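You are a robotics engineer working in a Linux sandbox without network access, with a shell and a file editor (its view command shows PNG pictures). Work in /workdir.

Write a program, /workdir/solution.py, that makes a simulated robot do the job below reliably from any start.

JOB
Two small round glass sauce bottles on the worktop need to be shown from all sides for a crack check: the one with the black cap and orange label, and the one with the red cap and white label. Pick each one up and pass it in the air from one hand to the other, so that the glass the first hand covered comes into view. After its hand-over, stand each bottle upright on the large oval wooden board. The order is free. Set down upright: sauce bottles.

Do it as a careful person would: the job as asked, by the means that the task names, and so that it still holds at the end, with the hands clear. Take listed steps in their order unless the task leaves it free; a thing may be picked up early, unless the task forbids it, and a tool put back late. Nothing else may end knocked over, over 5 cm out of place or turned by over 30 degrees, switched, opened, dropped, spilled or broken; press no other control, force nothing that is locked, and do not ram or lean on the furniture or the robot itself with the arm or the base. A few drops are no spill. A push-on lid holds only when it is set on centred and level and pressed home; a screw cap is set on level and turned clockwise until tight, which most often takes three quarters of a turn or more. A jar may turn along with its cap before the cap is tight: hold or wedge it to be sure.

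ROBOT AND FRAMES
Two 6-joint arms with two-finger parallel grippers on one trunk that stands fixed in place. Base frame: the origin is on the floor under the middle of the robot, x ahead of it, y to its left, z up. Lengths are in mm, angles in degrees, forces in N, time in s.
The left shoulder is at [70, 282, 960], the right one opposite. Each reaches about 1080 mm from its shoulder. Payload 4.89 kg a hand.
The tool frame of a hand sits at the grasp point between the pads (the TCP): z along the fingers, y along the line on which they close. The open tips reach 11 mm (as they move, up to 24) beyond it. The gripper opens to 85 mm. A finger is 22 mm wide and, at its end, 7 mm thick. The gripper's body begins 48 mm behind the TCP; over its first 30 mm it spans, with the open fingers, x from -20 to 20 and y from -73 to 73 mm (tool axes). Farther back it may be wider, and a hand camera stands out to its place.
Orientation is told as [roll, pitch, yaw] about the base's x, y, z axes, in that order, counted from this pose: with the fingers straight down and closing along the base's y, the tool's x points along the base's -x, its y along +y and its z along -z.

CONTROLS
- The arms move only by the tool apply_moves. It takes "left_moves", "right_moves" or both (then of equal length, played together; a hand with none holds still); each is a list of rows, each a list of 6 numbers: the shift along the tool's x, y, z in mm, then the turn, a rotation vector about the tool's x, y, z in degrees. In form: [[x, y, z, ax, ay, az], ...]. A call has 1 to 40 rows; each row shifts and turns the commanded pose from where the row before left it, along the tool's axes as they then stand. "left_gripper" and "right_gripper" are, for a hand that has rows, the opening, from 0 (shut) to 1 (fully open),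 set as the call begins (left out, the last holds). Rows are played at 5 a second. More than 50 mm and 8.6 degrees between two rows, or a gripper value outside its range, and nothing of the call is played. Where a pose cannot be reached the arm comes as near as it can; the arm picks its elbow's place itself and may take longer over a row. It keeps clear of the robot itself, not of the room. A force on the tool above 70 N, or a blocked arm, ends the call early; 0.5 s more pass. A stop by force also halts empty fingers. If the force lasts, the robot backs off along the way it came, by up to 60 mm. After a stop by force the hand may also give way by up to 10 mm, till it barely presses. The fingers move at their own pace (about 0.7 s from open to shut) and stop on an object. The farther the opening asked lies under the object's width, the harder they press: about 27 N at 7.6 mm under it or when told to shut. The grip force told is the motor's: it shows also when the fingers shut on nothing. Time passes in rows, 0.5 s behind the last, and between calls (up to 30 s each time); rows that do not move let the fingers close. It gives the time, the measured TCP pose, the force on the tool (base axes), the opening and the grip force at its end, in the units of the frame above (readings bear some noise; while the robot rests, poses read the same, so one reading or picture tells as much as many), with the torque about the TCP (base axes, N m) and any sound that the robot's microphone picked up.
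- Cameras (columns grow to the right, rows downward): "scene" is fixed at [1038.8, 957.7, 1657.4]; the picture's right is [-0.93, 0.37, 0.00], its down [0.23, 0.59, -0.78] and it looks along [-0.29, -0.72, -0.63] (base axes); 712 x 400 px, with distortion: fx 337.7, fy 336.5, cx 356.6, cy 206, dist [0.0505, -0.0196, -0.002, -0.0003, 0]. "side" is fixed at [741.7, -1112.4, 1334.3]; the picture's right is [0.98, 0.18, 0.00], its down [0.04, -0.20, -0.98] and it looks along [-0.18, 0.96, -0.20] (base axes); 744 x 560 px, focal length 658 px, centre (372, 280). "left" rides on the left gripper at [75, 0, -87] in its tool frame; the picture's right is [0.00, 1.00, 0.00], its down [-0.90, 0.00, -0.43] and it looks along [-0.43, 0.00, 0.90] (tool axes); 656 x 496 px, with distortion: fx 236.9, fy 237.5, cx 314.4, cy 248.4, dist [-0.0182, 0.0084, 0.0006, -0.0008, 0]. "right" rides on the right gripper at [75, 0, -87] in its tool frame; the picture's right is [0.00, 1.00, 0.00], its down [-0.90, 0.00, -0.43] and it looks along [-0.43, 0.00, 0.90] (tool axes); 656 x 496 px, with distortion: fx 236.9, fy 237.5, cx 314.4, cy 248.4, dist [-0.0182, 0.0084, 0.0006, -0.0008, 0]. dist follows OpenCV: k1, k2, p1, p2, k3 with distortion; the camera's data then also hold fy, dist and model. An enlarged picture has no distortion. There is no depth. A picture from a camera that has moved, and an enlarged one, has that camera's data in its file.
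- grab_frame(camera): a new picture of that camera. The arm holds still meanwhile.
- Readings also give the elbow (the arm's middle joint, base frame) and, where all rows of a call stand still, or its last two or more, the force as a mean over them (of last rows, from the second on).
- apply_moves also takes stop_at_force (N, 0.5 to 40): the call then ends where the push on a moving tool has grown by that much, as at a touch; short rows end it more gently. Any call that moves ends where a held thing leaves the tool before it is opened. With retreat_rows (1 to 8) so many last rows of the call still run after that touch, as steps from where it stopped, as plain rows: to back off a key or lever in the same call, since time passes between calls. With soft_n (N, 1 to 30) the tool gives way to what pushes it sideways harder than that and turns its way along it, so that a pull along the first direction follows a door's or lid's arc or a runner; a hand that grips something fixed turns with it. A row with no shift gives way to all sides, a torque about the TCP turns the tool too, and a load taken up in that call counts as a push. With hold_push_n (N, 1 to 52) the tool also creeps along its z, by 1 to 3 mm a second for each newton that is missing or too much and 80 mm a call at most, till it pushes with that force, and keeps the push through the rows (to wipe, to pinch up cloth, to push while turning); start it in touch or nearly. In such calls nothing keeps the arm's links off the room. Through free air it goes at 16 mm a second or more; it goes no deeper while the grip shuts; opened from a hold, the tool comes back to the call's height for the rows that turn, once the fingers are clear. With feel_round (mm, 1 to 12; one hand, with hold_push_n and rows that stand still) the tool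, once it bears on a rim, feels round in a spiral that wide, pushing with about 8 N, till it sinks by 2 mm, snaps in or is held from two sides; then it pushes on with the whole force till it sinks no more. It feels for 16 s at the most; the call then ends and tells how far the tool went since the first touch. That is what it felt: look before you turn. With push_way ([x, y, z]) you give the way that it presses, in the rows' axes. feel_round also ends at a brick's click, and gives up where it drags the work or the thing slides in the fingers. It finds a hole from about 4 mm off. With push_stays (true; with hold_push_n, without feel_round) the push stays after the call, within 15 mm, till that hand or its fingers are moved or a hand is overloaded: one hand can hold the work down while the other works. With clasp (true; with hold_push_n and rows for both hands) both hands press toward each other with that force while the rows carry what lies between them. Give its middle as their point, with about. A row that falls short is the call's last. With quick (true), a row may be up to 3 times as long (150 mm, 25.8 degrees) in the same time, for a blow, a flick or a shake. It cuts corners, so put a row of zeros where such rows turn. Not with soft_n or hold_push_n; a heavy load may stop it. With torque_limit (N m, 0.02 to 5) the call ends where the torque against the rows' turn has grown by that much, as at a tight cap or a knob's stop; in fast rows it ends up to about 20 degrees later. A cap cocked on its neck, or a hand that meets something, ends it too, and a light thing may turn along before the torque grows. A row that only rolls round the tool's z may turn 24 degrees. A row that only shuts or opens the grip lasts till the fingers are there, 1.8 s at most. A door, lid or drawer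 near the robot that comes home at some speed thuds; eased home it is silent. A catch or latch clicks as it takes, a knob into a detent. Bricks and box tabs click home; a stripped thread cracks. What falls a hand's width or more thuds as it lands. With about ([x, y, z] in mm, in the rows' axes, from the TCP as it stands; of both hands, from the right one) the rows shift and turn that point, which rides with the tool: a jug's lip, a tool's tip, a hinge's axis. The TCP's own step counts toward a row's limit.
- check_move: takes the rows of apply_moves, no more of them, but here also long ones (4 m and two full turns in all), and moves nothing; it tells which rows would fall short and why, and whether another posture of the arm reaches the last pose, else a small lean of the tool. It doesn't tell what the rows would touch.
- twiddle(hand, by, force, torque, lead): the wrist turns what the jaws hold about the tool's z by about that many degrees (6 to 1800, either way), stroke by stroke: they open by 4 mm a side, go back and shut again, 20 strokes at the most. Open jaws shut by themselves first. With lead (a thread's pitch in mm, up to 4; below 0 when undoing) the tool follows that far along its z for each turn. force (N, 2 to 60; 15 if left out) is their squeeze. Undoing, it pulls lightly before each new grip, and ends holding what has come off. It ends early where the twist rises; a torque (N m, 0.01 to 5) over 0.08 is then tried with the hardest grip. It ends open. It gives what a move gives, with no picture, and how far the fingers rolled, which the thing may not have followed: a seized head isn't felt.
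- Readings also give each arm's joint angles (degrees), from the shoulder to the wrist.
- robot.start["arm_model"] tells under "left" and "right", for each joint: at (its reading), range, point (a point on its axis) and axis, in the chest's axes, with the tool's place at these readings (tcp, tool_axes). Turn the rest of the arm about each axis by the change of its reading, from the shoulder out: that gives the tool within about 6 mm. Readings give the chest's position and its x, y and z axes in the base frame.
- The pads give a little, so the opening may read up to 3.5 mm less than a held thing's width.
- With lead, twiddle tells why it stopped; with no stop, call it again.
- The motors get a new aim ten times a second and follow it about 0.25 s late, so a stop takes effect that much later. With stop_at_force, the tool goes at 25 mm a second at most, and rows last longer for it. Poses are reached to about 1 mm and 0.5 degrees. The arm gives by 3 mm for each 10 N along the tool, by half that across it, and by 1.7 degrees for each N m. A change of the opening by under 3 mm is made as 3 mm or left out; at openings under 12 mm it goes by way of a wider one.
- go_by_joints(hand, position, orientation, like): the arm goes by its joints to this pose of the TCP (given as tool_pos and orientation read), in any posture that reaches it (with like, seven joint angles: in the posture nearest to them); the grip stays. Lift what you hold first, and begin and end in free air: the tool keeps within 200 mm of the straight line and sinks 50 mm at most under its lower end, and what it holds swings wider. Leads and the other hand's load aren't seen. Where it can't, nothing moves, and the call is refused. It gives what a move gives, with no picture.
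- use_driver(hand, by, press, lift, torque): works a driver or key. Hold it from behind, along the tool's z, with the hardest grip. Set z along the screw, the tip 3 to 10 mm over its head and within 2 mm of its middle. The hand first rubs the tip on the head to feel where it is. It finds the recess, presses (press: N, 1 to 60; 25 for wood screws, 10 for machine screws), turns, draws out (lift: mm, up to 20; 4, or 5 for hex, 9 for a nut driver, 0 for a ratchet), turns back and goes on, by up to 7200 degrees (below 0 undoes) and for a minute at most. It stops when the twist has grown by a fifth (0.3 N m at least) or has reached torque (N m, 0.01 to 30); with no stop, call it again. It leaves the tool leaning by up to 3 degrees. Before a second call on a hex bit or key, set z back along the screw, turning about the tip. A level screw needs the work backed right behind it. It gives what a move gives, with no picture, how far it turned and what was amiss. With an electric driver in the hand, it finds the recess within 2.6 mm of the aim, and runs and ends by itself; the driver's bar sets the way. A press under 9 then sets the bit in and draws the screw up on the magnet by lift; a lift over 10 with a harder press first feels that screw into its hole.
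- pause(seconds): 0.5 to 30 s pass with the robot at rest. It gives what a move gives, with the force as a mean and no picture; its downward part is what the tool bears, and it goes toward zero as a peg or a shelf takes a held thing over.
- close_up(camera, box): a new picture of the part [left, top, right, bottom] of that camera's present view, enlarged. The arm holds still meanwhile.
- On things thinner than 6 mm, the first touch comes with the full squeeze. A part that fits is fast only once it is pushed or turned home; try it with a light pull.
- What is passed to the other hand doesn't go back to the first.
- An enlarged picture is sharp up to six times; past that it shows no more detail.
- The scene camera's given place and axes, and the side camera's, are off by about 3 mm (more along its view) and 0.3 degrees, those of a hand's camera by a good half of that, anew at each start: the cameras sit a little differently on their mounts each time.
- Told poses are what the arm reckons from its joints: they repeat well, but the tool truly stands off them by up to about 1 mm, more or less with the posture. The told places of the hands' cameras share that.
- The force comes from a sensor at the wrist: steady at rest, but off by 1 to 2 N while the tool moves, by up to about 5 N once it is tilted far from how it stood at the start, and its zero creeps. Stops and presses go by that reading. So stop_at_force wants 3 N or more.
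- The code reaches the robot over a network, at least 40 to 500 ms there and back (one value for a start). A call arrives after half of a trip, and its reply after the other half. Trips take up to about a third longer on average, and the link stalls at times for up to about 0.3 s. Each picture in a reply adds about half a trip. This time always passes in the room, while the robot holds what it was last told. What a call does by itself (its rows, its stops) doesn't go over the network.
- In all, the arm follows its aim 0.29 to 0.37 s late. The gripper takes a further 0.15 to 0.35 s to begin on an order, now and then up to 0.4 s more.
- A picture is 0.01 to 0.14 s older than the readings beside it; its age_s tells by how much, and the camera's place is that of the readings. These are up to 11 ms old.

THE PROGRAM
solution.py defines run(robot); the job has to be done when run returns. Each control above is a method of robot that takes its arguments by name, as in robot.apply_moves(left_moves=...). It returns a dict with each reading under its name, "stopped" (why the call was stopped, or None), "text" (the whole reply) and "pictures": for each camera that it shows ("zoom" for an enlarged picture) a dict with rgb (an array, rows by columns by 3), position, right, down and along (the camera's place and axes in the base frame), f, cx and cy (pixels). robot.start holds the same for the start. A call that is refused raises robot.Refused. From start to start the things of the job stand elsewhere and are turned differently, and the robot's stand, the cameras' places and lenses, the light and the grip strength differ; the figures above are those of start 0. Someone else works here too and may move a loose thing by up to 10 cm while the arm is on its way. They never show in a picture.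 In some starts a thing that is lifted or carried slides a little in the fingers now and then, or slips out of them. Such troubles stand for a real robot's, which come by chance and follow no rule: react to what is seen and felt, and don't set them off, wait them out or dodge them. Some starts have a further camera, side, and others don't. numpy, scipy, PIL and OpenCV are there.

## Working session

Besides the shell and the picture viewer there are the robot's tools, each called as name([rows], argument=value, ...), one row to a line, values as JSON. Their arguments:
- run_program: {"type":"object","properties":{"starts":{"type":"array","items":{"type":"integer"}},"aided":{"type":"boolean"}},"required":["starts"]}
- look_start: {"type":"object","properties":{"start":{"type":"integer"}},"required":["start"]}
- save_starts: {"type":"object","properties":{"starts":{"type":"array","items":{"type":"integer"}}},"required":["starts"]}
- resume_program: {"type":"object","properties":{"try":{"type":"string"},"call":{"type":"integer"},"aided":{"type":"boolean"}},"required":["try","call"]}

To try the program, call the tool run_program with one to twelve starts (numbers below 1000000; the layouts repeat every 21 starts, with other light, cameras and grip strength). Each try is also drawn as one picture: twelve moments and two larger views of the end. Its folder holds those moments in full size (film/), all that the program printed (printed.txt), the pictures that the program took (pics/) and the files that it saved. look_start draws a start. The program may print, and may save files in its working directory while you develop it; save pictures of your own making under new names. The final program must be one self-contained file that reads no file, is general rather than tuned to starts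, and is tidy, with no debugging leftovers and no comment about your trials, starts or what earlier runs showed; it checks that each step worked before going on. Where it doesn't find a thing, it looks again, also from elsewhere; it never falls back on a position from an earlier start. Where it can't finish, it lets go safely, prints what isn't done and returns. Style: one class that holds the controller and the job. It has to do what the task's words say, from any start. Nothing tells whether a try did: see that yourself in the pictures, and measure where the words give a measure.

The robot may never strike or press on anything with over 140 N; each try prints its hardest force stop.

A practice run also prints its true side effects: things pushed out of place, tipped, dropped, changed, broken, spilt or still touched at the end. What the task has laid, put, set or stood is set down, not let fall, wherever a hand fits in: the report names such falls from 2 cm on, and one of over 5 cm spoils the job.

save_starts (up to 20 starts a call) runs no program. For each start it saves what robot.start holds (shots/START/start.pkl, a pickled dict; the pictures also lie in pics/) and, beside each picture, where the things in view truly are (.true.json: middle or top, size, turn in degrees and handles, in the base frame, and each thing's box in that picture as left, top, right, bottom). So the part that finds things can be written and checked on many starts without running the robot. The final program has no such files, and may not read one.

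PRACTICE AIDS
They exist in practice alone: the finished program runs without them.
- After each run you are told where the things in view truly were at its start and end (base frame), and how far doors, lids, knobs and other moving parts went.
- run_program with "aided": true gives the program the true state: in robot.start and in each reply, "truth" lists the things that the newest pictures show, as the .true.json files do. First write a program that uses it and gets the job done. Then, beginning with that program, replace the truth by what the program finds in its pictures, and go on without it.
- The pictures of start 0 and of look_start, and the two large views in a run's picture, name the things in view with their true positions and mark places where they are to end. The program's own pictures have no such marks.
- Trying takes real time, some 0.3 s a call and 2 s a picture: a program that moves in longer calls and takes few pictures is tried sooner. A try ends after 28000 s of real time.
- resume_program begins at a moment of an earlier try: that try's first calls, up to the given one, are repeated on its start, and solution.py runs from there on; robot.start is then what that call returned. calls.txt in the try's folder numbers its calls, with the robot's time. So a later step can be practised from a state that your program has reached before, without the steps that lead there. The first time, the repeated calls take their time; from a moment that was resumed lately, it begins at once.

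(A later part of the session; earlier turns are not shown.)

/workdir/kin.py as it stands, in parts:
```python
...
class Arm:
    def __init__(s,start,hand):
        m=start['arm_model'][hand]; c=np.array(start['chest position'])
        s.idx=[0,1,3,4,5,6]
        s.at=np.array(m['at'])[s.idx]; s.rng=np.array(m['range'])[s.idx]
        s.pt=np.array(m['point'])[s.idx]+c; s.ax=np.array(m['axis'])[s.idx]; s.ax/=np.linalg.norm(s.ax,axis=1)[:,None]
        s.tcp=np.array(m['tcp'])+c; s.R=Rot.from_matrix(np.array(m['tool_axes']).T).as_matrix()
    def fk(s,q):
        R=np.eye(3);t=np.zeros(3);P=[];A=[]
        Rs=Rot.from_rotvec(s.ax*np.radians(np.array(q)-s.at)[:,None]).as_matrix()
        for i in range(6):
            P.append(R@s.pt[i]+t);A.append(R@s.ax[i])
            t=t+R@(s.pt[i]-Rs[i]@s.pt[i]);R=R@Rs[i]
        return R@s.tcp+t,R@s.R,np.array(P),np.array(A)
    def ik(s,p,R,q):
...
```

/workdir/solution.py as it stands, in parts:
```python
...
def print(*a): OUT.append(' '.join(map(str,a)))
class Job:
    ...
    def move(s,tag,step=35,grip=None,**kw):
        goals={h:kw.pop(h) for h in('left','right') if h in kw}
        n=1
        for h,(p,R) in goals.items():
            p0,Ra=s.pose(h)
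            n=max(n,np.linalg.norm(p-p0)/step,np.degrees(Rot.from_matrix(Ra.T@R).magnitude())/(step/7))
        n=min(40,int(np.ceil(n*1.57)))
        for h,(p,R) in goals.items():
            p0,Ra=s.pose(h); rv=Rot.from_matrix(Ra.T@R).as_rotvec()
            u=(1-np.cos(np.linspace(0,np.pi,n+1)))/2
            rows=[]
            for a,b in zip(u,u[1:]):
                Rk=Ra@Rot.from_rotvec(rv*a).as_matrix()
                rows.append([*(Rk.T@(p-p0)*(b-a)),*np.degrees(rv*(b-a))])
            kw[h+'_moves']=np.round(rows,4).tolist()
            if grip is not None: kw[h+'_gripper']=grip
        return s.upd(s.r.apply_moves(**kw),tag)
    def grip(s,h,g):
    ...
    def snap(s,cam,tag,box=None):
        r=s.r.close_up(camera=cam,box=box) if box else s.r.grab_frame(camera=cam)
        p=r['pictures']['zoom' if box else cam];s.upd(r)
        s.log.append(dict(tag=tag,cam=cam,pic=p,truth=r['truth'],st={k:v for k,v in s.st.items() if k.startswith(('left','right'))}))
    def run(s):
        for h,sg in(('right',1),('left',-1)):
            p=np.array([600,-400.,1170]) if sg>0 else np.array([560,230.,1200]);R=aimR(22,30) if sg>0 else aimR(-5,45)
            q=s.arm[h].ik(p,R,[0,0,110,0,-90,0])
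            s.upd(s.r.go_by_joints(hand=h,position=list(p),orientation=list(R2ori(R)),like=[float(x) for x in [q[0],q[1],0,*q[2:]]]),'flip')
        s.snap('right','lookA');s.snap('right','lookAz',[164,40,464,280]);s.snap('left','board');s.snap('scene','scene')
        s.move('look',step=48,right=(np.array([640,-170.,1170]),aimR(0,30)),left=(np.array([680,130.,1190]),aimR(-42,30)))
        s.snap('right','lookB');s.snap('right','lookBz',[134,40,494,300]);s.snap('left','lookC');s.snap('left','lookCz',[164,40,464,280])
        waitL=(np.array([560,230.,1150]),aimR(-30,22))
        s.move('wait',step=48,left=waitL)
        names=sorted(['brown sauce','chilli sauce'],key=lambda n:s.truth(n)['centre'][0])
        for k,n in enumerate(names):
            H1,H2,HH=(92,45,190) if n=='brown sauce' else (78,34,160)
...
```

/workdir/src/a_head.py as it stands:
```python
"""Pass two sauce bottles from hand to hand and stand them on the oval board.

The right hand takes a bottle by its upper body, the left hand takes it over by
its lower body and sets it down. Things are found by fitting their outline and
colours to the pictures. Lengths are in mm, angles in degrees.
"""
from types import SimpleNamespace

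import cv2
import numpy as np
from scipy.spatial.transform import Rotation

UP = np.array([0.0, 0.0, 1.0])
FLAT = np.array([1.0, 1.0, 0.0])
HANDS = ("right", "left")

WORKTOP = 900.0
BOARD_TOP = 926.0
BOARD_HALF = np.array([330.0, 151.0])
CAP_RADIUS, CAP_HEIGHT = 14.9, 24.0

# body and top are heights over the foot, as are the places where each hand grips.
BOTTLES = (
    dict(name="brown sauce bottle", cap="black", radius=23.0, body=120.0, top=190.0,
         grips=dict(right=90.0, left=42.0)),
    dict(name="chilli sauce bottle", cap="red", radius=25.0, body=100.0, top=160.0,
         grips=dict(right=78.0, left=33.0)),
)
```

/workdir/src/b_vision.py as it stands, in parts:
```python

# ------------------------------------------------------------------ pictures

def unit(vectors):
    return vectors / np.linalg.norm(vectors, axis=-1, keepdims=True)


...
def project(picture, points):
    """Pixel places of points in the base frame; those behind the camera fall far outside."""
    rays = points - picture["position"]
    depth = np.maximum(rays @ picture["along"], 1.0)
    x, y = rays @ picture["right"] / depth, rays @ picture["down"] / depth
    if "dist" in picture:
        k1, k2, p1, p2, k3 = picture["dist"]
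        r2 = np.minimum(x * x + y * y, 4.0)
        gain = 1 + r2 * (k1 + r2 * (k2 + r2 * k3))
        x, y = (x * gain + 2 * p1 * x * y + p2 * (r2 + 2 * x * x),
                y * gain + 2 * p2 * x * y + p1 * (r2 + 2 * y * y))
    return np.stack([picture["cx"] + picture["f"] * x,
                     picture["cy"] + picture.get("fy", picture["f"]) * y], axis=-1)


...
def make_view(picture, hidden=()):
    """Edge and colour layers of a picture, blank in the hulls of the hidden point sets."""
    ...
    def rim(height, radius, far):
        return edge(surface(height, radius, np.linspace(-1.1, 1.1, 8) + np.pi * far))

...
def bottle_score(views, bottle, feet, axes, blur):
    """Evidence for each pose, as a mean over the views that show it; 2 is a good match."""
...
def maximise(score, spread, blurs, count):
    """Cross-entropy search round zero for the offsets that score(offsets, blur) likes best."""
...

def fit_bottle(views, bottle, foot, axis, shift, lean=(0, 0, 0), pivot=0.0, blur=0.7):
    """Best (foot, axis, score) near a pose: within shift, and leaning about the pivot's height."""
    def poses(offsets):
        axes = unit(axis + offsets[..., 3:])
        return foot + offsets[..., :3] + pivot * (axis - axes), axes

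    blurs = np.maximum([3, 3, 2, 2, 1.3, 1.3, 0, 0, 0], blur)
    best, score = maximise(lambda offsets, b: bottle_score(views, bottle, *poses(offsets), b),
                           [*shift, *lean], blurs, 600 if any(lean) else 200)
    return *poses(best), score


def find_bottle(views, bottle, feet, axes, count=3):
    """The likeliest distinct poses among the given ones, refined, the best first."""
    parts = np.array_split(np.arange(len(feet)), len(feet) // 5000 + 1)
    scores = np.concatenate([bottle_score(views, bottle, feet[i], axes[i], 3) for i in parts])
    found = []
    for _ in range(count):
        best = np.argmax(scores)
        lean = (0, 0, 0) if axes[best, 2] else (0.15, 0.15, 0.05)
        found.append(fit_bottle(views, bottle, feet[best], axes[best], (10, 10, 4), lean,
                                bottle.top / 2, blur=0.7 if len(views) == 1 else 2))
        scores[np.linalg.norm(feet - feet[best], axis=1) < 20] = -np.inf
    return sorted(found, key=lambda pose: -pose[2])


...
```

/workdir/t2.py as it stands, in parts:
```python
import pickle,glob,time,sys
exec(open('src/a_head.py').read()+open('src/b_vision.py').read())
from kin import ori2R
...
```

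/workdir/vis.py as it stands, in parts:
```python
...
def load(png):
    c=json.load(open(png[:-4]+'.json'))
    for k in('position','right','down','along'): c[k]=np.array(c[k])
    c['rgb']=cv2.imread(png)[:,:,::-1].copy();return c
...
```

```bash
cd /workdir; python3 - <<'E'
s=open('src/a_head.py').read()
a=s.index("# body and top")
s=s[:a]+'''# Heights over the foot: where the round body ends, the top, and the two places to grip.
BOTTLES = (
    dict(name="chilli sauce bottle", cap="red", radius=25.0, body=100.0, top=160.0,
         upper_grip=78.0, lower_grip=33.0),
    dict(name="brown sauce bottle", cap="black", radius=23.0, body=120.0, top=190.0,
         upper_grip=90.0, lower_grip=42.0),
)

# Pairs of places (x, y, z, yaw, pitch) from which a hand's camera overlooks the worktop.
LOOKOUTS = (
    dict(right=(600, -400, 1190, 22, 32), left=(560, 230, 1200, -5, 45)),
    dict(right=(620, -200, 1190, 5, 32), left=(640, 170, 1200, -38, 32)),
)
OTHER_LOOKOUTS = (
    dict(right=(700, -560, 1220, 35, 35), left=(620, 420, 1240, -25, 40)),
    dict(right=(520, -300, 1240, 10, 45), left=(740, 80, 1230, -45, 35)),
)
PARKING = dict(right=(540, -380, 1200, 10, 25), left=(540, 380, 1200, -10, 25))

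FULL_OPENING = 85.0
CARRY_HEIGHT = BOARD_TOP + 42  # of a carried bottle's foot
OVERPASS = 1210.0              # a hand at this height passes over the bottles
TAKING_PITCH = 22.0            # lets the lower hand's housing clear the board
GOOD_MATCH = 1.0
ROUNDS = 10

'''
open('src/a_head.py','w').write(s)
s=open('src/b_vision.py').read()
a=s.index("def fit_bottle");b=s.index("def find_bottle")
s=s[:a]+'''def fit_bottle(views, bottle, foot, axis, shift, lean=(0, 0, 0), pivot=0.0, frame=np.eye(3)):
    """Best (foot, axis, score) near a pose.

    It may shift and lean by so much along the frame's axes; pivot is the height it leans about.
    """
    def poses(offsets):
        axes = unit(axis + offsets[..., 3:] @ frame.T)
        return foot + offsets[..., :3] @ frame.T + pivot * (axis - axes), axes

    finest = 0.7 if len(views) == 1 else 2.0  # two cameras disagree by some millimetres
    best, score = maximise(lambda offsets, blur: bottle_score(views, bottle, *poses(offsets), blur),
                           [*shift, *lean], np.maximum([3, 3, 2, 2, 1.3, 1.3, 0, 0], finest),
                           600 if any(lean) else 200)
    return *poses(best), score


'''+s[b:]
s=s.replace('''lean,
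                                bottle.top / 2, blur=0.7 if len(views) == 1 else 2))''','''lean,
                                bottle.top / 2))''')
open('src/b_vision.py','w').write(s)
E
cat > src/c_geom.py <<'E'

# ------------------------------------------------------------------ poses and shapes
# A pose is a pair of the tool's place and a matrix whose columns are its axes.

FINGERS_DOWN = np.diag([-1.0, 1.0, -1.0])


def heading(yaw):
    return np.array([np.cos(np.radians(yaw)), np.sin(np.radians(yaw)), 0.0])


def bearing(vector):
    return np.degrees(np.arctan2(vector[1], vector[0]))


def aim(yaw, pitch):
    """Tool axes with the camera on top and the fingers pointing to yaw, pitch below level."""
    along = np.cos(np.radians(pitch)) * heading(yaw) - np.sin(np.radians(pitch)) * UP
    closing = heading(yaw - 90)
    return np.column_stack([np.cross(closing, along), closing, along])


def pose_at(x, y, z, yaw, pitch):
    return np.array([x, y, z], float), aim(yaw, pitch)


def shifted(pose, back=0.0, up=0.0):
    """The pose drawn back from where the fingers point, on the level, and raised."""
    place, axes = pose
    return place - back * np.cross(UP, axes[:, 1]) + up * UP, axes


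def between(start, goal, shares):
    turn = Rotation.from_matrix(start[1].T @ goal[1]).as_rotvec()
    return [(start[0] + share * (goal[0] - start[0]),
             start[1] @ Rotation.from_rotvec(share * turn).as_matrix()) for share in shares]


def span(start, goal):
    """The length of a move, with a degree counted as 6 mm."""
    turn = np.degrees(Rotation.from_matrix(start[1].T @ goal[1]).magnitude())
    return max(np.linalg.norm(goal[0] - start[0]), 6 * turn)


def chain(start, end, radius, count):
    """Spheres (x, y, z, radius) along a line."""
    return np.column_stack([np.linspace(start, end, count), np.full(count, radius)])


def hand_spheres(pose, opening):
    half = opening / 2
    parts = [chain((0, 0, -125), (0, 0, -260), 42, 6), chain((0, 0, -70), (0, 0, -95), 22, 2),
             [(80, 0, -99, 20), (-40, 0, -104, 22)]]
    for sign in (1, -1):
        parts += [chain((x, sign * (half + 4), 14), (x, sign * (half + 4), -25), 5, 6) for x in (-7, 7)]
        parts.append(chain((0, sign * (half + 14), -40), (0, sign * 52, -88), 17, 4))
    spheres = np.vstack(parts)
    spheres[:, :3] = pose[0] + spheres[:, :3] @ pose[1].T
    return spheres


def finger_hulls(pose, opening):
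    """Corner points of the parts of a gripper that show in its own camera."""
    def corners(xs, ys, zs):
        return [(x, y, z) for x in xs for y in ys for z in zs]

    half = opening / 2
    parts = [corners((-12, 12), (-40, 40), (-80, -46))]
    for s in (1, -1):
        parts.append(corners((-12, 12), (s * (half - 1), s * (half + 9)), (-28, 25 - half / 3.3)))
        parts.append(corners((-18, 18), (s * (half - 4), s * (half + 32)), (-36, -28))
                     + corners((-18, 18), (s * 5, s * 70), (-75,)))
    return [pose[0] + np.array(part) @ pose[1].T for part in parts]


def bottle_spheres(bottle, foot, axis):
    radius = bottle.radius
    return np.vstack([chain(foot + radius * axis, foot + bottle.body * axis, radius + 1, 7),
                      chain(foot + bottle.body * axis, foot + (bottle.top - 10) * axis, 18, 5)])


def gap(spheres, others):
    distances = np.linalg.norm(spheres[:, None, :3] - others[None, :, :3], axis=2)
    return (distances - spheres[:, 3:] - others[:, 3]).min(initial=np.inf)


def measure_arm(model, chest):
    """The lengths of an arm, from its joints' axes."""
    points, axes = np.array(model["point"]), np.array(model["axis"])
    return SimpleNamespace(
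        base=points[0] + chest, inward=-np.sign(points[0, 1]),
        upper=np.linalg.norm(np.cross(points[3] - points[1], axes[1])),
        fore=np.linalg.norm(np.cross(points[4] - points[3], axes[1])),
        offset=abs((points[5] - points[0]) @ axes[1]),
        wrist=abs((points[6] - points[5]) @ axes[5]),
        hand=abs((model["tcp"] - points[5]) @ axes[6]))


def arm_spheres(arm, pose):
    """The forearm and wrist, with the wrist above the hand; None where the pose is out of reach."""
    along = pose[1][:, 2]
    wrist = pose[0] - arm.hand * along
    distance = np.linalg.norm((wrist - arm.base) * FLAT)
    if distance < 2 * arm.offset:
        return None
    yaw = bearing(wrist - arm.base) - arm.inward * np.degrees(np.arcsin(arm.offset / distance))
    lateral = heading(yaw + 90)
    hinge = np.cross(along, lateral)
    if np.linalg.norm(hinge) < 0.3:
        return None
    knuckle = wrist + arm.wrist * unit(hinge)
    fore_end = knuckle - arm.inward * arm.offset * lateral
    length, outward = np.linalg.norm(fore_end - arm.base), unit(fore_end - arm.base)
    if length > arm.upper + arm.fore - 3:
        return None
    part = (arm.upper ** 2 - arm.fore ** 2 + length ** 2) / (2 * length)
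    elbow = arm.base + part * outward + np.sqrt(arm.upper ** 2 - part ** 2) * np.cross(outward, lateral)
    return np.vstack([chain(elbow, fore_end, 64, 10), chain(fore_end, knuckle, 62, 4),
                      chain(knuckle, wrist, 45, 4)])

E
cat > src/d_job.py <<'E'

class BottleJob:
    """The controller and the job. A step that doesn't work out raises RuntimeError."""

    def __init__(self, robot):
        self.robot = robot
        self.readings = dict(robot.start)
        chest = np.array(robot.start["chest position"])
        self.arms = {hand: measure_arm(robot.start["arm_model"][hand], chest) for hand in HANDS}
        self.board = None
        # foot and axis are None while the place is unknown; taker is the hand it was passed to.
        self.bottles = [SimpleNamespace(**shape, foot=None, axis=None, taker=None, done=False)
                        for shape in BOTTLES]
        # What each hand holds, with the bottle's foot and axis in the tool's frame.
        self.holds = {}

    # -------------------------------------------------------------- moving

    def call(self, control, **arguments):
        try:
            reply = getattr(self.robot, control)(**arguments)
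        except self.robot.Refused as refusal:
            raise RuntimeError(f"{control} was refused: {refusal}") from refusal
        self.readings.update(reply)
        return reply

    def pose(self, hand):
        turn = Rotation.from_euler("xyz", self.readings[f"{hand}_orientation"], degrees=True)
        return np.array(self.readings[f"{hand}_tool_pos"]), turn.as_matrix() @ FINGERS_DOWN

    def opening(self, hand):
        return self.readings[f"{hand}_grip_width"]

    def push(self, hand, goal, speed, **options):
        """One straight move that eases in and out; gives why it was stopped, if it was."""
        start = self.pose(hand)
        count = int(np.clip(np.ceil(span(start, goal) * np.pi / 2 / (speed * 0.2)), 2, 40))
        poses = between(start, goal, (1 - np.cos(np.linspace(0, np.pi, count + 1))) / 2)
        rows = [[*(axes.T @ (next_place - place)),
                 *Rotation.from_matrix(axes.T @ next_axes).as_rotvec(degrees=True)]
                for (place, axes), (next_place, next_axes) in zip(poses, poses[1:])]
        return self.call("apply_moves", **{f"{hand}_moves": np.round(rows, 4).tolist()},
                         **options)["stopped"]

    def move(self, hand, goal, speed=120, **options):
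        stopped = self.push(hand, goal, speed, **options)
        if stopped or span(self.pose(hand), goal) > 12:
            raise RuntimeError(f"the {hand} hand did not arrive: {stopped or 'out of reach'}")

    def grip(self, hand, opening):
        self.call("apply_moves", **{f"{hand}_moves": [[0] * 6],
                                    f"{hand}_gripper": opening / FULL_OPENING})

    def clearance(self, hand, poses, obstacles, opening=FULL_OPENING):
        """The least gap of an arm and its load to the obstacles; -inf if a pose is out of reach."""
        least = np.inf
        for pose in poses:
            arm = arm_spheres(self.arms[hand], pose)
            if arm is None:
                return -np.inf
            parts = [arm, hand_spheres(pose, opening)]
            if hand in self.holds:
                parts.append(bottle_spheres(self.holds[hand].bottle, *self.load_at(hand, pose)))
            least = min(least, gap(np.vstack(parts), obstacles))
        return least

    def obstacles(self, without=None):
        return np.vstack([np.empty((0, 4))] + [bottle_spheres(b, b.foot, b.axis) for b in self.bottles
                                               if b.foot is not None and b is not without])

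    def travel(self, hand, goal):
        """Go to a pose on the shortest way that is clear of the bottles and the other arm."""
        start, hold, other = self.pose(hand), self.holds.get(hand), self.pose(other_hand(hand))
        if span(start, goal) < 4:
            return
        other_arm = arm_spheres(self.arms[other_hand(hand)], other)
        obstacles = np.vstack([self.obstacles(hold and hold.bottle), hand_spheres(other, FULL_OPENING),
                               *([] if other_arm is None else [other_arm])])

        def room(route):
            poses = [pose for a, b in zip(route, route[1:])
                     for pose in between(a, b, np.linspace(0, 1, int(span(a, b) / 20) + 2))]
            return self.clearance(hand, poses[1:], obstacles, self.opening(hand))

        def detours(pose):
            return [[], [shifted(pose, back=90)], [shifted(pose, up=max(0, OVERPASS - pose[0][2]))],
                    [shifted(pose, back=90, up=max(0, OVERPASS - pose[0][2]))]]

        routes = [[start, *first, *last, goal] for first in detours(start) for last in detours(goal)]
        routes.sort(key=lambda route: sum(map(span, route, route[1:])) + 40 * len(route))
        enough = min(25, self.clearance(hand, [goal], obstacles, self.opening(hand)) - 3)
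        route = next((route for route in routes if room(route) >= max(enough, 3)), None)
        route = route or max(routes, key=room)
        if room(route) < 3:
            raise RuntimeError(f"the {hand} hand has no clear way")
        for pose in route[1:]:
            self.move(hand, pose, 120 if hold else 230)
            if hold:
                self.check_width(hand)

    def go_by_joints(self, hand, pose, like):
        turn = Rotation.from_matrix(pose[1] @ FINGERS_DOWN).as_euler("xyz", degrees=True)
        stopped = self.call("go_by_joints", hand=hand, position=pose[0].tolist(),
                            orientation=turn.tolist(), like=like)["stopped"]
        if stopped or span(self.pose(hand), pose) > 12:
            raise RuntimeError(f"the {hand} arm did not change its posture: {stopped}")

    def camera_is_up(self, hand):
        return self.readings[f"{hand}_joint angles"][5] < 0

    def raise_cameras(self):
        """Turn both wrists over, so that a level hand has its camera and its wrist on top."""
        for places in (LOOKOUTS[0], LOOKOUTS[0], PARKING, LOOKOUTS[1]):
            for hand in HANDS:
                if not self.camera_is_up(hand):
                    with suppress(RuntimeError):
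                        self.go_by_joints(hand, pose_at(*places[hand]), CAMERA_UP_JOINTS)
        if not all(map(self.camera_is_up, HANDS)):
            raise RuntimeError("a wrist could not be turned over")

    # -------------------------------------------------------------- seeing

    def view(self, camera, spheres=None):
        """A new view from a hand's camera, enlarged to the spheres if they are small in it."""
        pose, box = self.pose(camera), None
        if spheres is not None:
            lens = self.lens(camera)
            pixels = project(lens, spheres[:, :3])
            size = np.array(lens["rgb"].shape[1::-1])
            reach = (spheres[:, 3] * lens["f"] / np.linalg.norm(spheres[:, :3] - pose[0], axis=1)).max()
            half = np.max((np.ptp(pixels, axis=0) / 2 + reach + 10) / size) * size
            middle = np.clip((pixels.min(0) + pixels.max(0)) / 2, half, size - half)
            if half[0] < 0.4 * size[0]:
                box = np.concatenate([middle - half, middle + half]).astype(int).tolist()
        if box:
            picture = self.call("close_up", camera=camera, box=box)["pictures"]["zoom"]
        else:
            picture = self.call("grab_frame", camera=camera)["pictures"][camera]
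        return make_view(picture, finger_hulls(pose, self.opening(camera)))

    def lens(self, hand):
        """The data that a picture of the hand's camera would have now."""
        first = self.robot.start
        turn = Rotation.from_euler("xyz", first[f"{hand}_orientation"], degrees=True).as_matrix()
        (place, axes), lens = self.pose(hand), dict(first["pictures"][hand])
        change = axes @ (turn @ FINGERS_DOWN).T
        lens["position"] = place + change @ (lens["position"] - first[f"{hand}_tool_pos"])
        lens.update({name: change @ lens[name] for name in ("right", "down", "along")})
        return lens

    def views_of(self, bottle, foot, axis, margin, cameras=HANDS):
        spheres = bottle_spheres(bottle, foot, axis) + (0, 0, 0, margin)
        return [self.view(camera, spheres) for camera in cameras]

    def board_radius(self, places, inset=0.0):
        """Below 1 for places that lie on the board, at least inset from its rim."""
        offsets = places[..., :2] - self.board[:2]
        along, across = offsets @ heading(self.board[2] + 90)[:2], offsets @ heading(self.board[2])[:2]
        return np.hypot(along / (BOARD_HALF[0] - inset), across / (BOARD_HALF[1] - inset))

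    def board_place(self, along, across, height):
        return (np.array([*self.board[:2], height]) + along * heading(self.board[2] + 90)
                + across * heading(self.board[2]))

    def ground(self, places):
        return np.where(self.board_radius(places) < 1, BOARD_TOP, WORKTOP)

    def standing_poses(self, bottle, low, high, step):
        """Feet and axes of all the ways to stand in an area, but for where the other bottle is."""
        places = np.mgrid[low[0]:high[0]:step, low[1]:high[1]:step].reshape(2, -1).T
        for other in self.bottles:
            if other is not bottle and other.foot is not None:
                places = places[np.linalg.norm(places - other.foot[:2], axis=1) > 40]
        return np.column_stack([places, self.ground(places)]), np.tile(UP, (len(places), 1))

    def locate_board(self, views):
        scene = make_view(self.call("grab_frame", camera="scene")["pictures"]["scene"])
        board, score = find_board([*views, scene])
        if score < 0.12:
            raise RuntimeError("the board is not to be seen")
        self.board = board

    def survey(self, lookouts):
        """Find the board and the bottles: first in wide pictures, then in enlarged ones."""
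        views = []
        for places in lookouts:
            for hand in HANDS:
                self.travel(hand, pose_at(*places[hand]))
            views += [self.view(hand) for hand in HANDS]
        self.locate_board(views)
        for bottle in self.bottles:
            bottle.foot = bottle.axis = None
        for bottle in self.bottles:
            poses = self.standing_poses(bottle, (560, -650), (1140, 650), 5.0)
            for foot, axis, _ in find_bottle(views, bottle, *poses):
                close = self.views_of(bottle, foot, axis, 20)
                foot, axis, score = fit_bottle(views[:-2] + close, bottle, foot, axis, (10, 10, 4))
                if score > GOOD_MATCH:
                    bottle.foot, bottle.axis = foot, axis
                    foot[2] = self.ground(foot)
                    break

    def find_again(self, bottle):
        """Look for a standing bottle round its last place with both hands; gives how far it is off."""
        views = self.views_of(bottle, bottle.foot, bottle.axis, 70)
        poses = self.standing_poses(bottle, bottle.foot - 110, bottle.foot + 110, 3.0)
        foot, _, score = find_bottle(views, bottle, *poses, count=2)[0]
        if score < GOOD_MATCH:
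            raise RuntimeError(f"the {bottle.name} is no longer where it was")
        foot[2] = self.ground(foot)
        change, bottle.foot = np.linalg.norm(foot - bottle.foot), foot
        return change

    # -------------------------------------------------------------- holding

    def load_at(self, hand, pose):
        """Foot and axis of what the hand holds, were the hand at that pose."""
        hold = self.holds[hand]
        return pose[0] + pose[1] @ hold.foot, pose[1] @ hold.axis

    def note_hold(self, hand, bottle, foot, axis):
        """Keep how a bottle sits in a hand; across the fingers the pads centre and square it."""
        place, axes = self.pose(hand)
        self.holds[hand] = SimpleNamespace(bottle=bottle, foot=(foot - place) @ axes * (1, 0, 1),
                                           axis=unit(axis @ axes * (1, 0, 1)))

    def grip_height(self, hand):
        return -self.holds[hand].foot @ self.holds[hand].axis

    def upright_pose(self, hand, foot, yaw):
        """The hand's pose in which its bottle is upright with the foot at that place."""
        hold = self.holds[hand]
        axes = aim(yaw, np.degrees(np.arctan2(-hold.axis[2], hold.axis[0])))
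        return foot - axes @ hold.foot, axes

    def check_width(self, hand):
        bottle = self.holds[hand].bottle
        bottle.foot, bottle.axis = self.load_at(hand, self.pose(hand))
        if abs(self.opening(hand) - 2 * bottle.radius + 1) > 4:
            raise RuntimeError(f"the {hand} hand does not hold the {bottle.name} by its body")

    def check_hold(self, hand, cameras):
        """See how the bottle now sits in the hand: it may have slid or swung between the pads."""
        self.check_width(hand)
        bottle, closing = self.holds[hand].bottle, self.pose(hand)[1][:, 1]
        frame = np.column_stack([np.cross(bottle.axis, closing), closing, bottle.axis])
        height, lower = self.grip_height(hand), bottle.foot - 18 * bottle.axis
        foot, axis, score = fit_bottle(self.views_of(bottle, lower, bottle.axis, 30, cameras), bottle,
                                       lower, bottle.axis, (10, 4, 26), (0.25, 0.02, 0), height + 18, frame)
        if score < GOOD_MATCH:
            raise RuntimeError(f"the {bottle.name} is not where the {hand} hand should hold it")
        # What is smaller than the cameras' own errors is no change.
        middle = bottle.foot + height * bottle.axis
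        change = (foot + height * axis - middle) @ frame * (1, 0, 1)
        axis = axis if np.linalg.norm(axis - bottle.axis) > 0.07 else bottle.axis
        self.note_hold(hand, bottle, middle + frame @ (change * (abs(change) > 4)) - height * axis, axis)
        self.check_width(hand)
        if self.grip_height(hand) > bottle.body - 4:
            raise RuntimeError(f"the {bottle.name} has slid down in the {hand} hand")

    def lower(self, hand, surface):
        """Go down until the bottle rests on something; gives whether it does."""
        for _ in range(4):
            start = self.pose(hand)
            over = self.load_at(hand, start)[0][2] - surface
            stopped = self.push(hand, shifted(start, up=-max(over, 0) - 12), 30, stop_at_force=4)
            if not stopped or self.opening(hand) < 10:
                return False
            sunk = start[0][2] - self.pose(hand)[0][2]
            if sunk < 3 or sunk > over - 5:  # an early stop counts once it repeats
                return True
        return False

    def release(self, hand):
        """Open the hand and draw it straight back."""
        self.grip(hand, FULL_OPENING)
        if self.opening(hand) < FULL_OPENING - 6:
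            raise RuntimeError(f"the {hand} hand did not open")
        self.holds.pop(hand, None)
        self.withdraw(hand)

    def withdraw(self, hand):
        place, axes = self.pose(hand)
        self.move(hand, (place - 120 * axes[:, 2], axes))

    # -------------------------------------------------------------- the steps of the job

    def plan_pick(self, hand, bottle):
        """The best grasp on a standing bottle's upper body and its merit, or None."""
        target, obstacles = bottle.foot + bottle.upper_grip * UP, self.obstacles(bottle)
        straight, plans = bearing(target - self.arms[hand].base), []
        for turn in range(-30, 31, 5):
            for pitch, short in ((8, 3), (4, 3), (0, 3), (0, 8), (0, 13)):
                grasp = shifted((target, aim(straight + turn, pitch)), back=short)
                way = [shifted(grasp, back=back) for back in range(0, 171, 17)] + [shifted(grasp, 5, 30)]
                room = self.clearance(hand, way, obstacles, 2 * bottle.radius + 26)
                if room > -np.inf:
                    if room > 2:
                        plans.append((grasp, min(room, 22) - 0.35 * abs(turn) + 0.3 * pitch - 0.5 * short))
                    break
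        return max(plans, key=lambda plan: plan[1], default=None)

    def approach(self, hand, bottle):
        """Bring the open fingers round a standing bottle, looking at it again on the way."""
        def grasp():
            plan = self.plan_pick(hand, bottle)
            if plan is None:
                raise RuntimeError(f"the {hand} hand has no way to the {bottle.name}")
            return plan[0]

        for _ in range(4):
            self.travel(hand, shifted(grasp(), back=170, up=35))
            if self.find_again(bottle) > 12:
                continue
            goal, foot = grasp(), bottle.foot
            self.grip(hand, 2 * bottle.radius + 26)
            self.move(hand, shifted(goal, back=62))
            if self.find_again(bottle) < 12:
                goal = goal[0] + (bottle.foot - foot) / 2, goal[1]
                bottle.foot = (bottle.foot + foot) / 2
                self.move(hand, goal, 60, stop_at_force=8)
                foot = bottle.foot
                if self.find_again(bottle) < 12:
                    bottle.foot = foot
                    return
            self.withdraw(hand)
        raise RuntimeError(f"the {bottle.name} does not keep its place")

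    def pick(self, hand, bottle):
        """Take a standing bottle and bring it out over the free front of the worktop."""
        self.approach(hand, bottle)
        self.grip(hand, 0)
        self.note_hold(hand, bottle, bottle.foot, UP)
        self.check_width(hand)
        self.move(hand, shifted(self.pose(hand), 5, 30), 60)
        self.check_hold(hand, [hand])
        self.move(hand, shifted(self.pose(hand), 20, max(0, CARRY_HEIGHT - bottle.foot[2])), 60)
        self.check_hold(hand, [hand])
        deep = bottle.foot[0] - self.board[0] - 70
        if deep > 10:
            self.move(hand, shifted(self.pose(hand), back=deep))
            self.check_width(hand)

    def taking_pose(self, bottle, foot, axis, yaw):
        return foot + bottle.lower_grip * axis, aim(yaw, TAKING_PITCH)

    def plan_meeting(self, giver, taker, bottle):
        """Where over the board the hands meet: the bottle's foot and the two hands' yaws."""
        side, obstacles, plans = self.arms[giver].inward, self.obstacles(bottle), []
        for along, across, rise, turn in product((170, 110, 220), (15, -25), (0, 30, 60), (0, 14)):
            foot = self.board_place(-side * along, across, CARRY_HEIGHT + rise)
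            middle = bearing(foot) + side * turn
            yaws = middle + side * 60, middle - side * 60
            giving = self.upright_pose(giver, foot, yaws[0])
            taking = self.taking_pose(bottle, foot, UP, yaws[1])
            room = min(self.clearance(hand, [shifted(pose, back) for back in (0, 65, 130)], obstacles)
                       for hand, pose in ((giver, giving), (taker, taking)))
            cost = 0.3 * rise + 0.1 * turn + 0.04 * abs(along - 170) + 0.05 * abs(across - 15)
            plans.append((min(room, 35) - cost, room, foot, *yaws))
        _, room, *plan = max(plans, key=lambda plan: plan[0])
        if room < 8:
            raise RuntimeError("there is no room for the hand-over")
        return plan

    def hand_over(self, giver, taker, bottle):
        """The taker grips below the giver, which then uncovers its part of the glass."""
        foot, giver_yaw, taker_yaw = self.plan_meeting(giver, taker, bottle)
        self.travel(giver, self.upright_pose(giver, foot, giver_yaw))
        self.grip(taker, FULL_OPENING)
        self.travel(taker, shifted(self.taking_pose(bottle, foot, UP, taker_yaw), 130, 50))
        for _ in range(3):
            self.check_hold(giver, HANDS)
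            if span(self.pose(giver), self.upright_pose(giver, foot, giver_yaw)) < 12:
                break
            self.move(giver, self.upright_pose(giver, foot, giver_yaw), 60)
        self.move(taker, self.taking_pose(bottle, bottle.foot, bottle.axis, taker_yaw), 100)
        self.check_width(giver)
        self.grip(taker, 0)
        if (abs(self.opening(taker) - 2 * bottle.radius + 1) > 4
                or self.readings[f"{taker}_gripper_force"] < 10):
            raise RuntimeError(f"the {taker} hand got no firm hold of the {bottle.name}")
        self.note_hold(taker, bottle, bottle.foot, bottle.axis)
        self.release(giver)
        self.check_hold(taker, [giver])
        bottle.taker = taker

    def plan_standing(self, hand, bottle):
        """A free spot near the board's middle and the hand's yaw there."""
        side, obstacles, plans = self.arms[hand].inward, self.obstacles(bottle), []
        spots = ((-75, 45), (85, -15), (-75, -30), (85, 45), (0, 0), (150, 0), (-150, 0))
        for (rank, (along, across)), turn in product(enumerate(spots), (0, 20, 40, -15)):
            foot = self.board_place(side * along, across, BOARD_TOP)
            yaw = bearing(foot - self.arms[hand].base) + side * turn
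            pose = self.upright_pose(hand, foot, yaw)
            room = self.clearance(hand, [pose, shifted(pose, up=42), shifted(pose, 110, 40)], obstacles)
            plans.append((min(room, 50) - 3 * rank - 0.1 * abs(turn), room, foot, yaw))
        _, room, *plan = max(plans, key=lambda plan: plan[0])
        if room < 8:
            raise RuntimeError("there is no free spot on the board")
        return plan

    def stand_on_board(self, hand, bottle):
        self.locate_board([self.view(camera) for camera in HANDS])
        foot, yaw = self.plan_standing(hand, bottle)
        self.travel(hand, self.upright_pose(hand, foot + (CARRY_HEIGHT - BOARD_TOP) * UP, yaw))
        self.check_hold(hand, [other_hand(hand)])
        pose = self.upright_pose(hand, foot + 18 * UP, yaw)
        self.move(hand, pose, 60)
        if not self.lower(hand, BOARD_TOP):
            raise RuntimeError(f"the {bottle.name} did not meet the board")
        self.check_width(hand)
        bottle.foot[2] = BOARD_TOP
        self.release(hand)
        self.find_again(bottle)
        bottle.done = True

    def handle(self, hand, bottle):
        self.pick(hand, bottle)
        if hand != bottle.taker:
            self.hand_over(hand, other_hand(hand), bottle)
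        self.stand_on_board(bottle.taker, bottle)

    def next_task(self):
        """The hand and the bottle to go on with: the grasp with the most room, front first."""
        tasks = []
        for bottle, hand in product(self.bottles, HANDS):
            plan = None if bottle.done or bottle.foot is None else self.plan_pick(hand, bottle)
            if plan:
                distance = np.linalg.norm(bottle.foot - self.arms[hand].base)
                tasks.append((plan[1] - 0.1 * distance + 100 * (hand == bottle.taker), hand, bottle))
        return max(tasks, key=lambda task: task[0])[1:] if tasks else None

    def let_go(self):
        """After a mishap: set down what is held where it is, and draw the hands back."""
        for hand in sorted(HANDS, key=lambda hand: hand in self.holds):
            with suppress(RuntimeError):
                if hand in self.holds and len(self.holds) == 1 and self.opening(hand) > 10:
                    self.lower(hand, WORKTOP)
                if hand in self.holds or gap(hand_spheres(self.pose(hand), FULL_OPENING), self.obstacles()) < 25:
                    self.release(hand)
        self.holds.clear()

    def review(self):
        """A bottle stays done only while it is seen standing well inside the board's rim."""
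        for bottle in self.bottles:
            bottle.done = bool(bottle.done and bottle.foot is not None and bottle.axis[2] > 0.9
                               and self.board_radius(bottle.foot, bottle.radius + 15) < 1)

    def run(self):
        lookouts = LOOKOUTS
        for _ in range(ROUNDS):
            try:
                self.raise_cameras()
                self.survey(lookouts)
                if any(bottle.foot is None for bottle in self.bottles):
                    self.survey(OTHER_LOOKOUTS)
                self.review()
                task = self.next_task()
                if task is None:
                    break
                self.handle(*task)
            except RuntimeError as mishap:
                print(f"Starting over, as {mishap}.")
                self.let_go()
        for hand in HANDS:
            with suppress(RuntimeError):
                self.travel(hand, pose_at(*PARKING[hand]))
        for bottle in self.bottles:
            print(f"{bottle.name}: " + ("handed over and standing on the board" if bottle.done else
                                        "NOT DONE"))


def run(robot):
    BottleJob(robot).run()
E
python3 - <<'E'
s=open('/workdir/src/a_head.py').read()
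s=s.replace("from types import","from contextlib import suppress\nfrom itertools import product\nfrom types import")
s=s.replace("\nFULL_OPENING","\nCAMERA_UP_JOINTS = [0, 0, 0, 100, -20, -90, 0]\nFULL_OPENING")
open('/workdir/src/a_head.py','w').write(s)
s=open('/workdir/src/c_geom.py').read()
s=s.replace("def heading(yaw):","def other_hand(hand):\n    return HANDS[hand == HANDS[0]]\n\n\ndef heading(yaw):")
open('/workdir/src/c_geom.py','w').write(s)
E
cat > src/z_debug.py <<'E'

# ---- development logging
import pickle as _pk, traceback as _tb, inspect as _in
_OUT=[];_PICS=[]
def _log(*a): _OUT.append(' '.join(map(str,a)))
def _i(v): return '['+','.join('%.0f'%x for x in v)+']'
_fit=fit_bottle
def fit_bottle(views,bottle,*a,**k):
    r=_fit(views,bottle,*a,**k)
    who=[f.function for f in _in.stack(0)[1:4]]
    _log('    fit',bottle.cap,'/'.join(w for w in who if w not in('run','handle')),_i(r[0]),'lean',_i(np.degrees(r[1][:2])),'%.2f'%r[2]);return r
_fb=find_board
def find_board(v):
    r=_fb(v);_log('    board',_i(r[0]),'%.2f'%r[1]);return r
class Dbg(BottleJob):
    def call(s,control,**a):
        r=super().call(control,**a);s.n=getattr(s,'n',0)+1
        who='/'.join(f.function for f in _in.stack(0)[1:6] if f.function not in('run','handle','push','move','views_of','view','<listcomp>','<module>','main'))
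        R=s.readings
        if r['pictures']:
            p=dict(next(iter(r['pictures'].values())));p['rgb']=cv2.imencode('.png',p['rgb'])[1]
            _PICS.append(dict(n=s.n,tag=who,cam=a['camera'],pic=p,truth=r.get('truth'),st={k:v for k,v in R.items() if k.startswith(('left','right'))}))
        else:
            t=' '.join(f"{t['name'][:2]}{_i(np.array(t['centre'])-[0,0,t['size'][2]/2])}t{t['tilt']}" for t in r.get('truth') or [] if 'sauce bottle' in t['name'] or 'wood board' in t['name'])
            ex=[l[:110] for l in r['text'].split('\n') if not l.startswith(('left_','right_','chest','time_s','left joints','right joints'))]
            _log(s.n,'%.1f'%R['time_s'],who+':',t,*[f"| {h[0].upper()}{_i(R[h+'_tool_pos'])} w{R[h+'_grip_width']} f{R[h+'_gripper_force']:.0f} F{_i(R[h+'_contact_force'])}" for h in HANDS],ex or '')
        return r
    def let_go(s):
        _log('!!!',_tb.format_exc().strip().split('\n')[-1]);super().let_go()
def run(robot):
    try: Dbg(robot).run()
    finally: open('log.txt','w').write('\n'.join(_OUT)+'\n');_pk.dump(_PICS,open('log.pkl','wb'))
E
cat > build.sh <<'E'
cd /workdir; cat src/a_head.py src/b_vision.py src/c_geom.py src/d_job.py > final.py
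if [ "$1" = final ]; then cp final.py solution.py; else cat final.py src/z_debug.py $1 > solution.py; fi
python3 -c "import solution"
E
sh build.sh; python3 - <<'E'
import sys;sys.path.insert(0,'/workdir')
from final import *
import kin,pickle
np.set_printoptions(precision=1,suppress=True)
st=pickle.load(open('/workdir/shots/3/start.pkl','rb'))
for h,p in(('left',pose_at(729.6,0.3,1003.3,-60,22)),('right',pose_at(1052,-67,978,20,0))):
    a=measure_arm(st['arm_model'][h],np.array(st['chest position']));print(a)
    s=arm_spheres(a,p);print(s[[0,9,13,17]]);k=kin.Arm(st,h);print(k.fk(k.ik(*p,[0,30,80,0,-60,0]))[2][2:])
E
```

```text
namespace(base=array([ 60.3, 420.1, 960. ]), inward=np.float64(-1.0), upper=np.float64(424.97257367498446), fore=np.float64(392.0120837565567), offset=np.float64(133.9886), wrist=np.float64(99.98968), hand=np.float64(242.00857))
[[ 321.7  378.  1292.4   64. ]
 [ 691.9  318.3 1178.2   64. ]
 [ 670.6  186.1 1178.2   62. ]
 [ 617.4  194.6 1094.    45. ]]
[[ 320.5  371.  1292.4]
 [ 690.7  311.4 1178.2]
 [ 670.6  186.  1178.2]
 [ 663.7  114.3 1056.5]]
namespace(base=array([  60.3, -419.9,  960. ]), inward=np.float64(1.0), upper=np.float64(424.9888545471381), fore=np.float64(391.9710128174646), offset=np.float64(134.01220999999998), wrist=np.float64(99.95458000000006), hand=np.float64(242.02374))
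[[ 461.7 -349.5 1080.7   64. ]
 [ 847.7 -281.8 1078.    64. ]
 [ 824.6 -149.8 1078.    62. ]
 [ 824.6 -149.8  978.    45. ]]
[[ 460.4 -342.6 1080.9]
 [ 846.5 -274.9 1078. ]
 [ 824.6 -149.8 1078. ]
 [ 918.5 -115.6  978.1]]
```

run_program(starts=[3,19], aided=true)

```text
start 3: the program ran to its end; ended at 171 s after 113 calls; force stops 0; side effects: none; picture: runs/007_start3/film.png
truly, at the start (base frame, mm): brown sauce bottle middle [942.0, -104.0, 995.0], turned -164.0 degrees; olive wood board middle [695.0, 233.0, 913.0], turned -6.0 degrees; chilli sauce bottle middle [1056.0, -66.0, 980.0], turned -170.0 degrees
truly, at the end (base frame, mm): brown sauce bottle middle [755.0, 302.0, 1021.0], turned -72.0 degrees; olive wood board middle [695.0, 233.0, 913.0], turned -6.0 degrees; chilli sauce bottle middle [691.0, 138.0, 1006.0], turned -92.0 degrees; pesto jar middle [995.0, 150.0, 944.0], turned -120.0 degrees
chilli sauce bottle: handed over and standing on the board
brown sauce bottle: handed over and standing on the board

start 19: the program ran to its end; ended at 206 s after 142 calls; force stops 0; side effects: none; picture: runs/007_start19/film.png
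truly, at the start (base frame, mm): brown sauce bottle middle [915.0, -243.0, 995.0], turned 31.0 degrees; olive wood board middle [682.0, 188.0, 913.0], turned -177.0 degrees; chilli sauce bottle middle [1050.0, -75.0, 980.0], turned -110.0 degrees
truly, at the end (base frame, mm): brown sauce bottle middle [739.0, 257.0, 1021.0], turned 126.0 degrees; olive wood board middle [682.0, 188.0, 913.0], turned -177.0 degrees; chilli sauce bottle middle [685.0, 90.0, 1006.0], turned -34.0 degrees; pesto jar middle [995.0, 100.0, 944.0], turned -120.0 degrees
Starting over, as the chilli sauce bottle has slid down in the right hand.
chilli sauce bottle: handed over and standing on the board
brown sauce bottle: handed over and standing on the board
```

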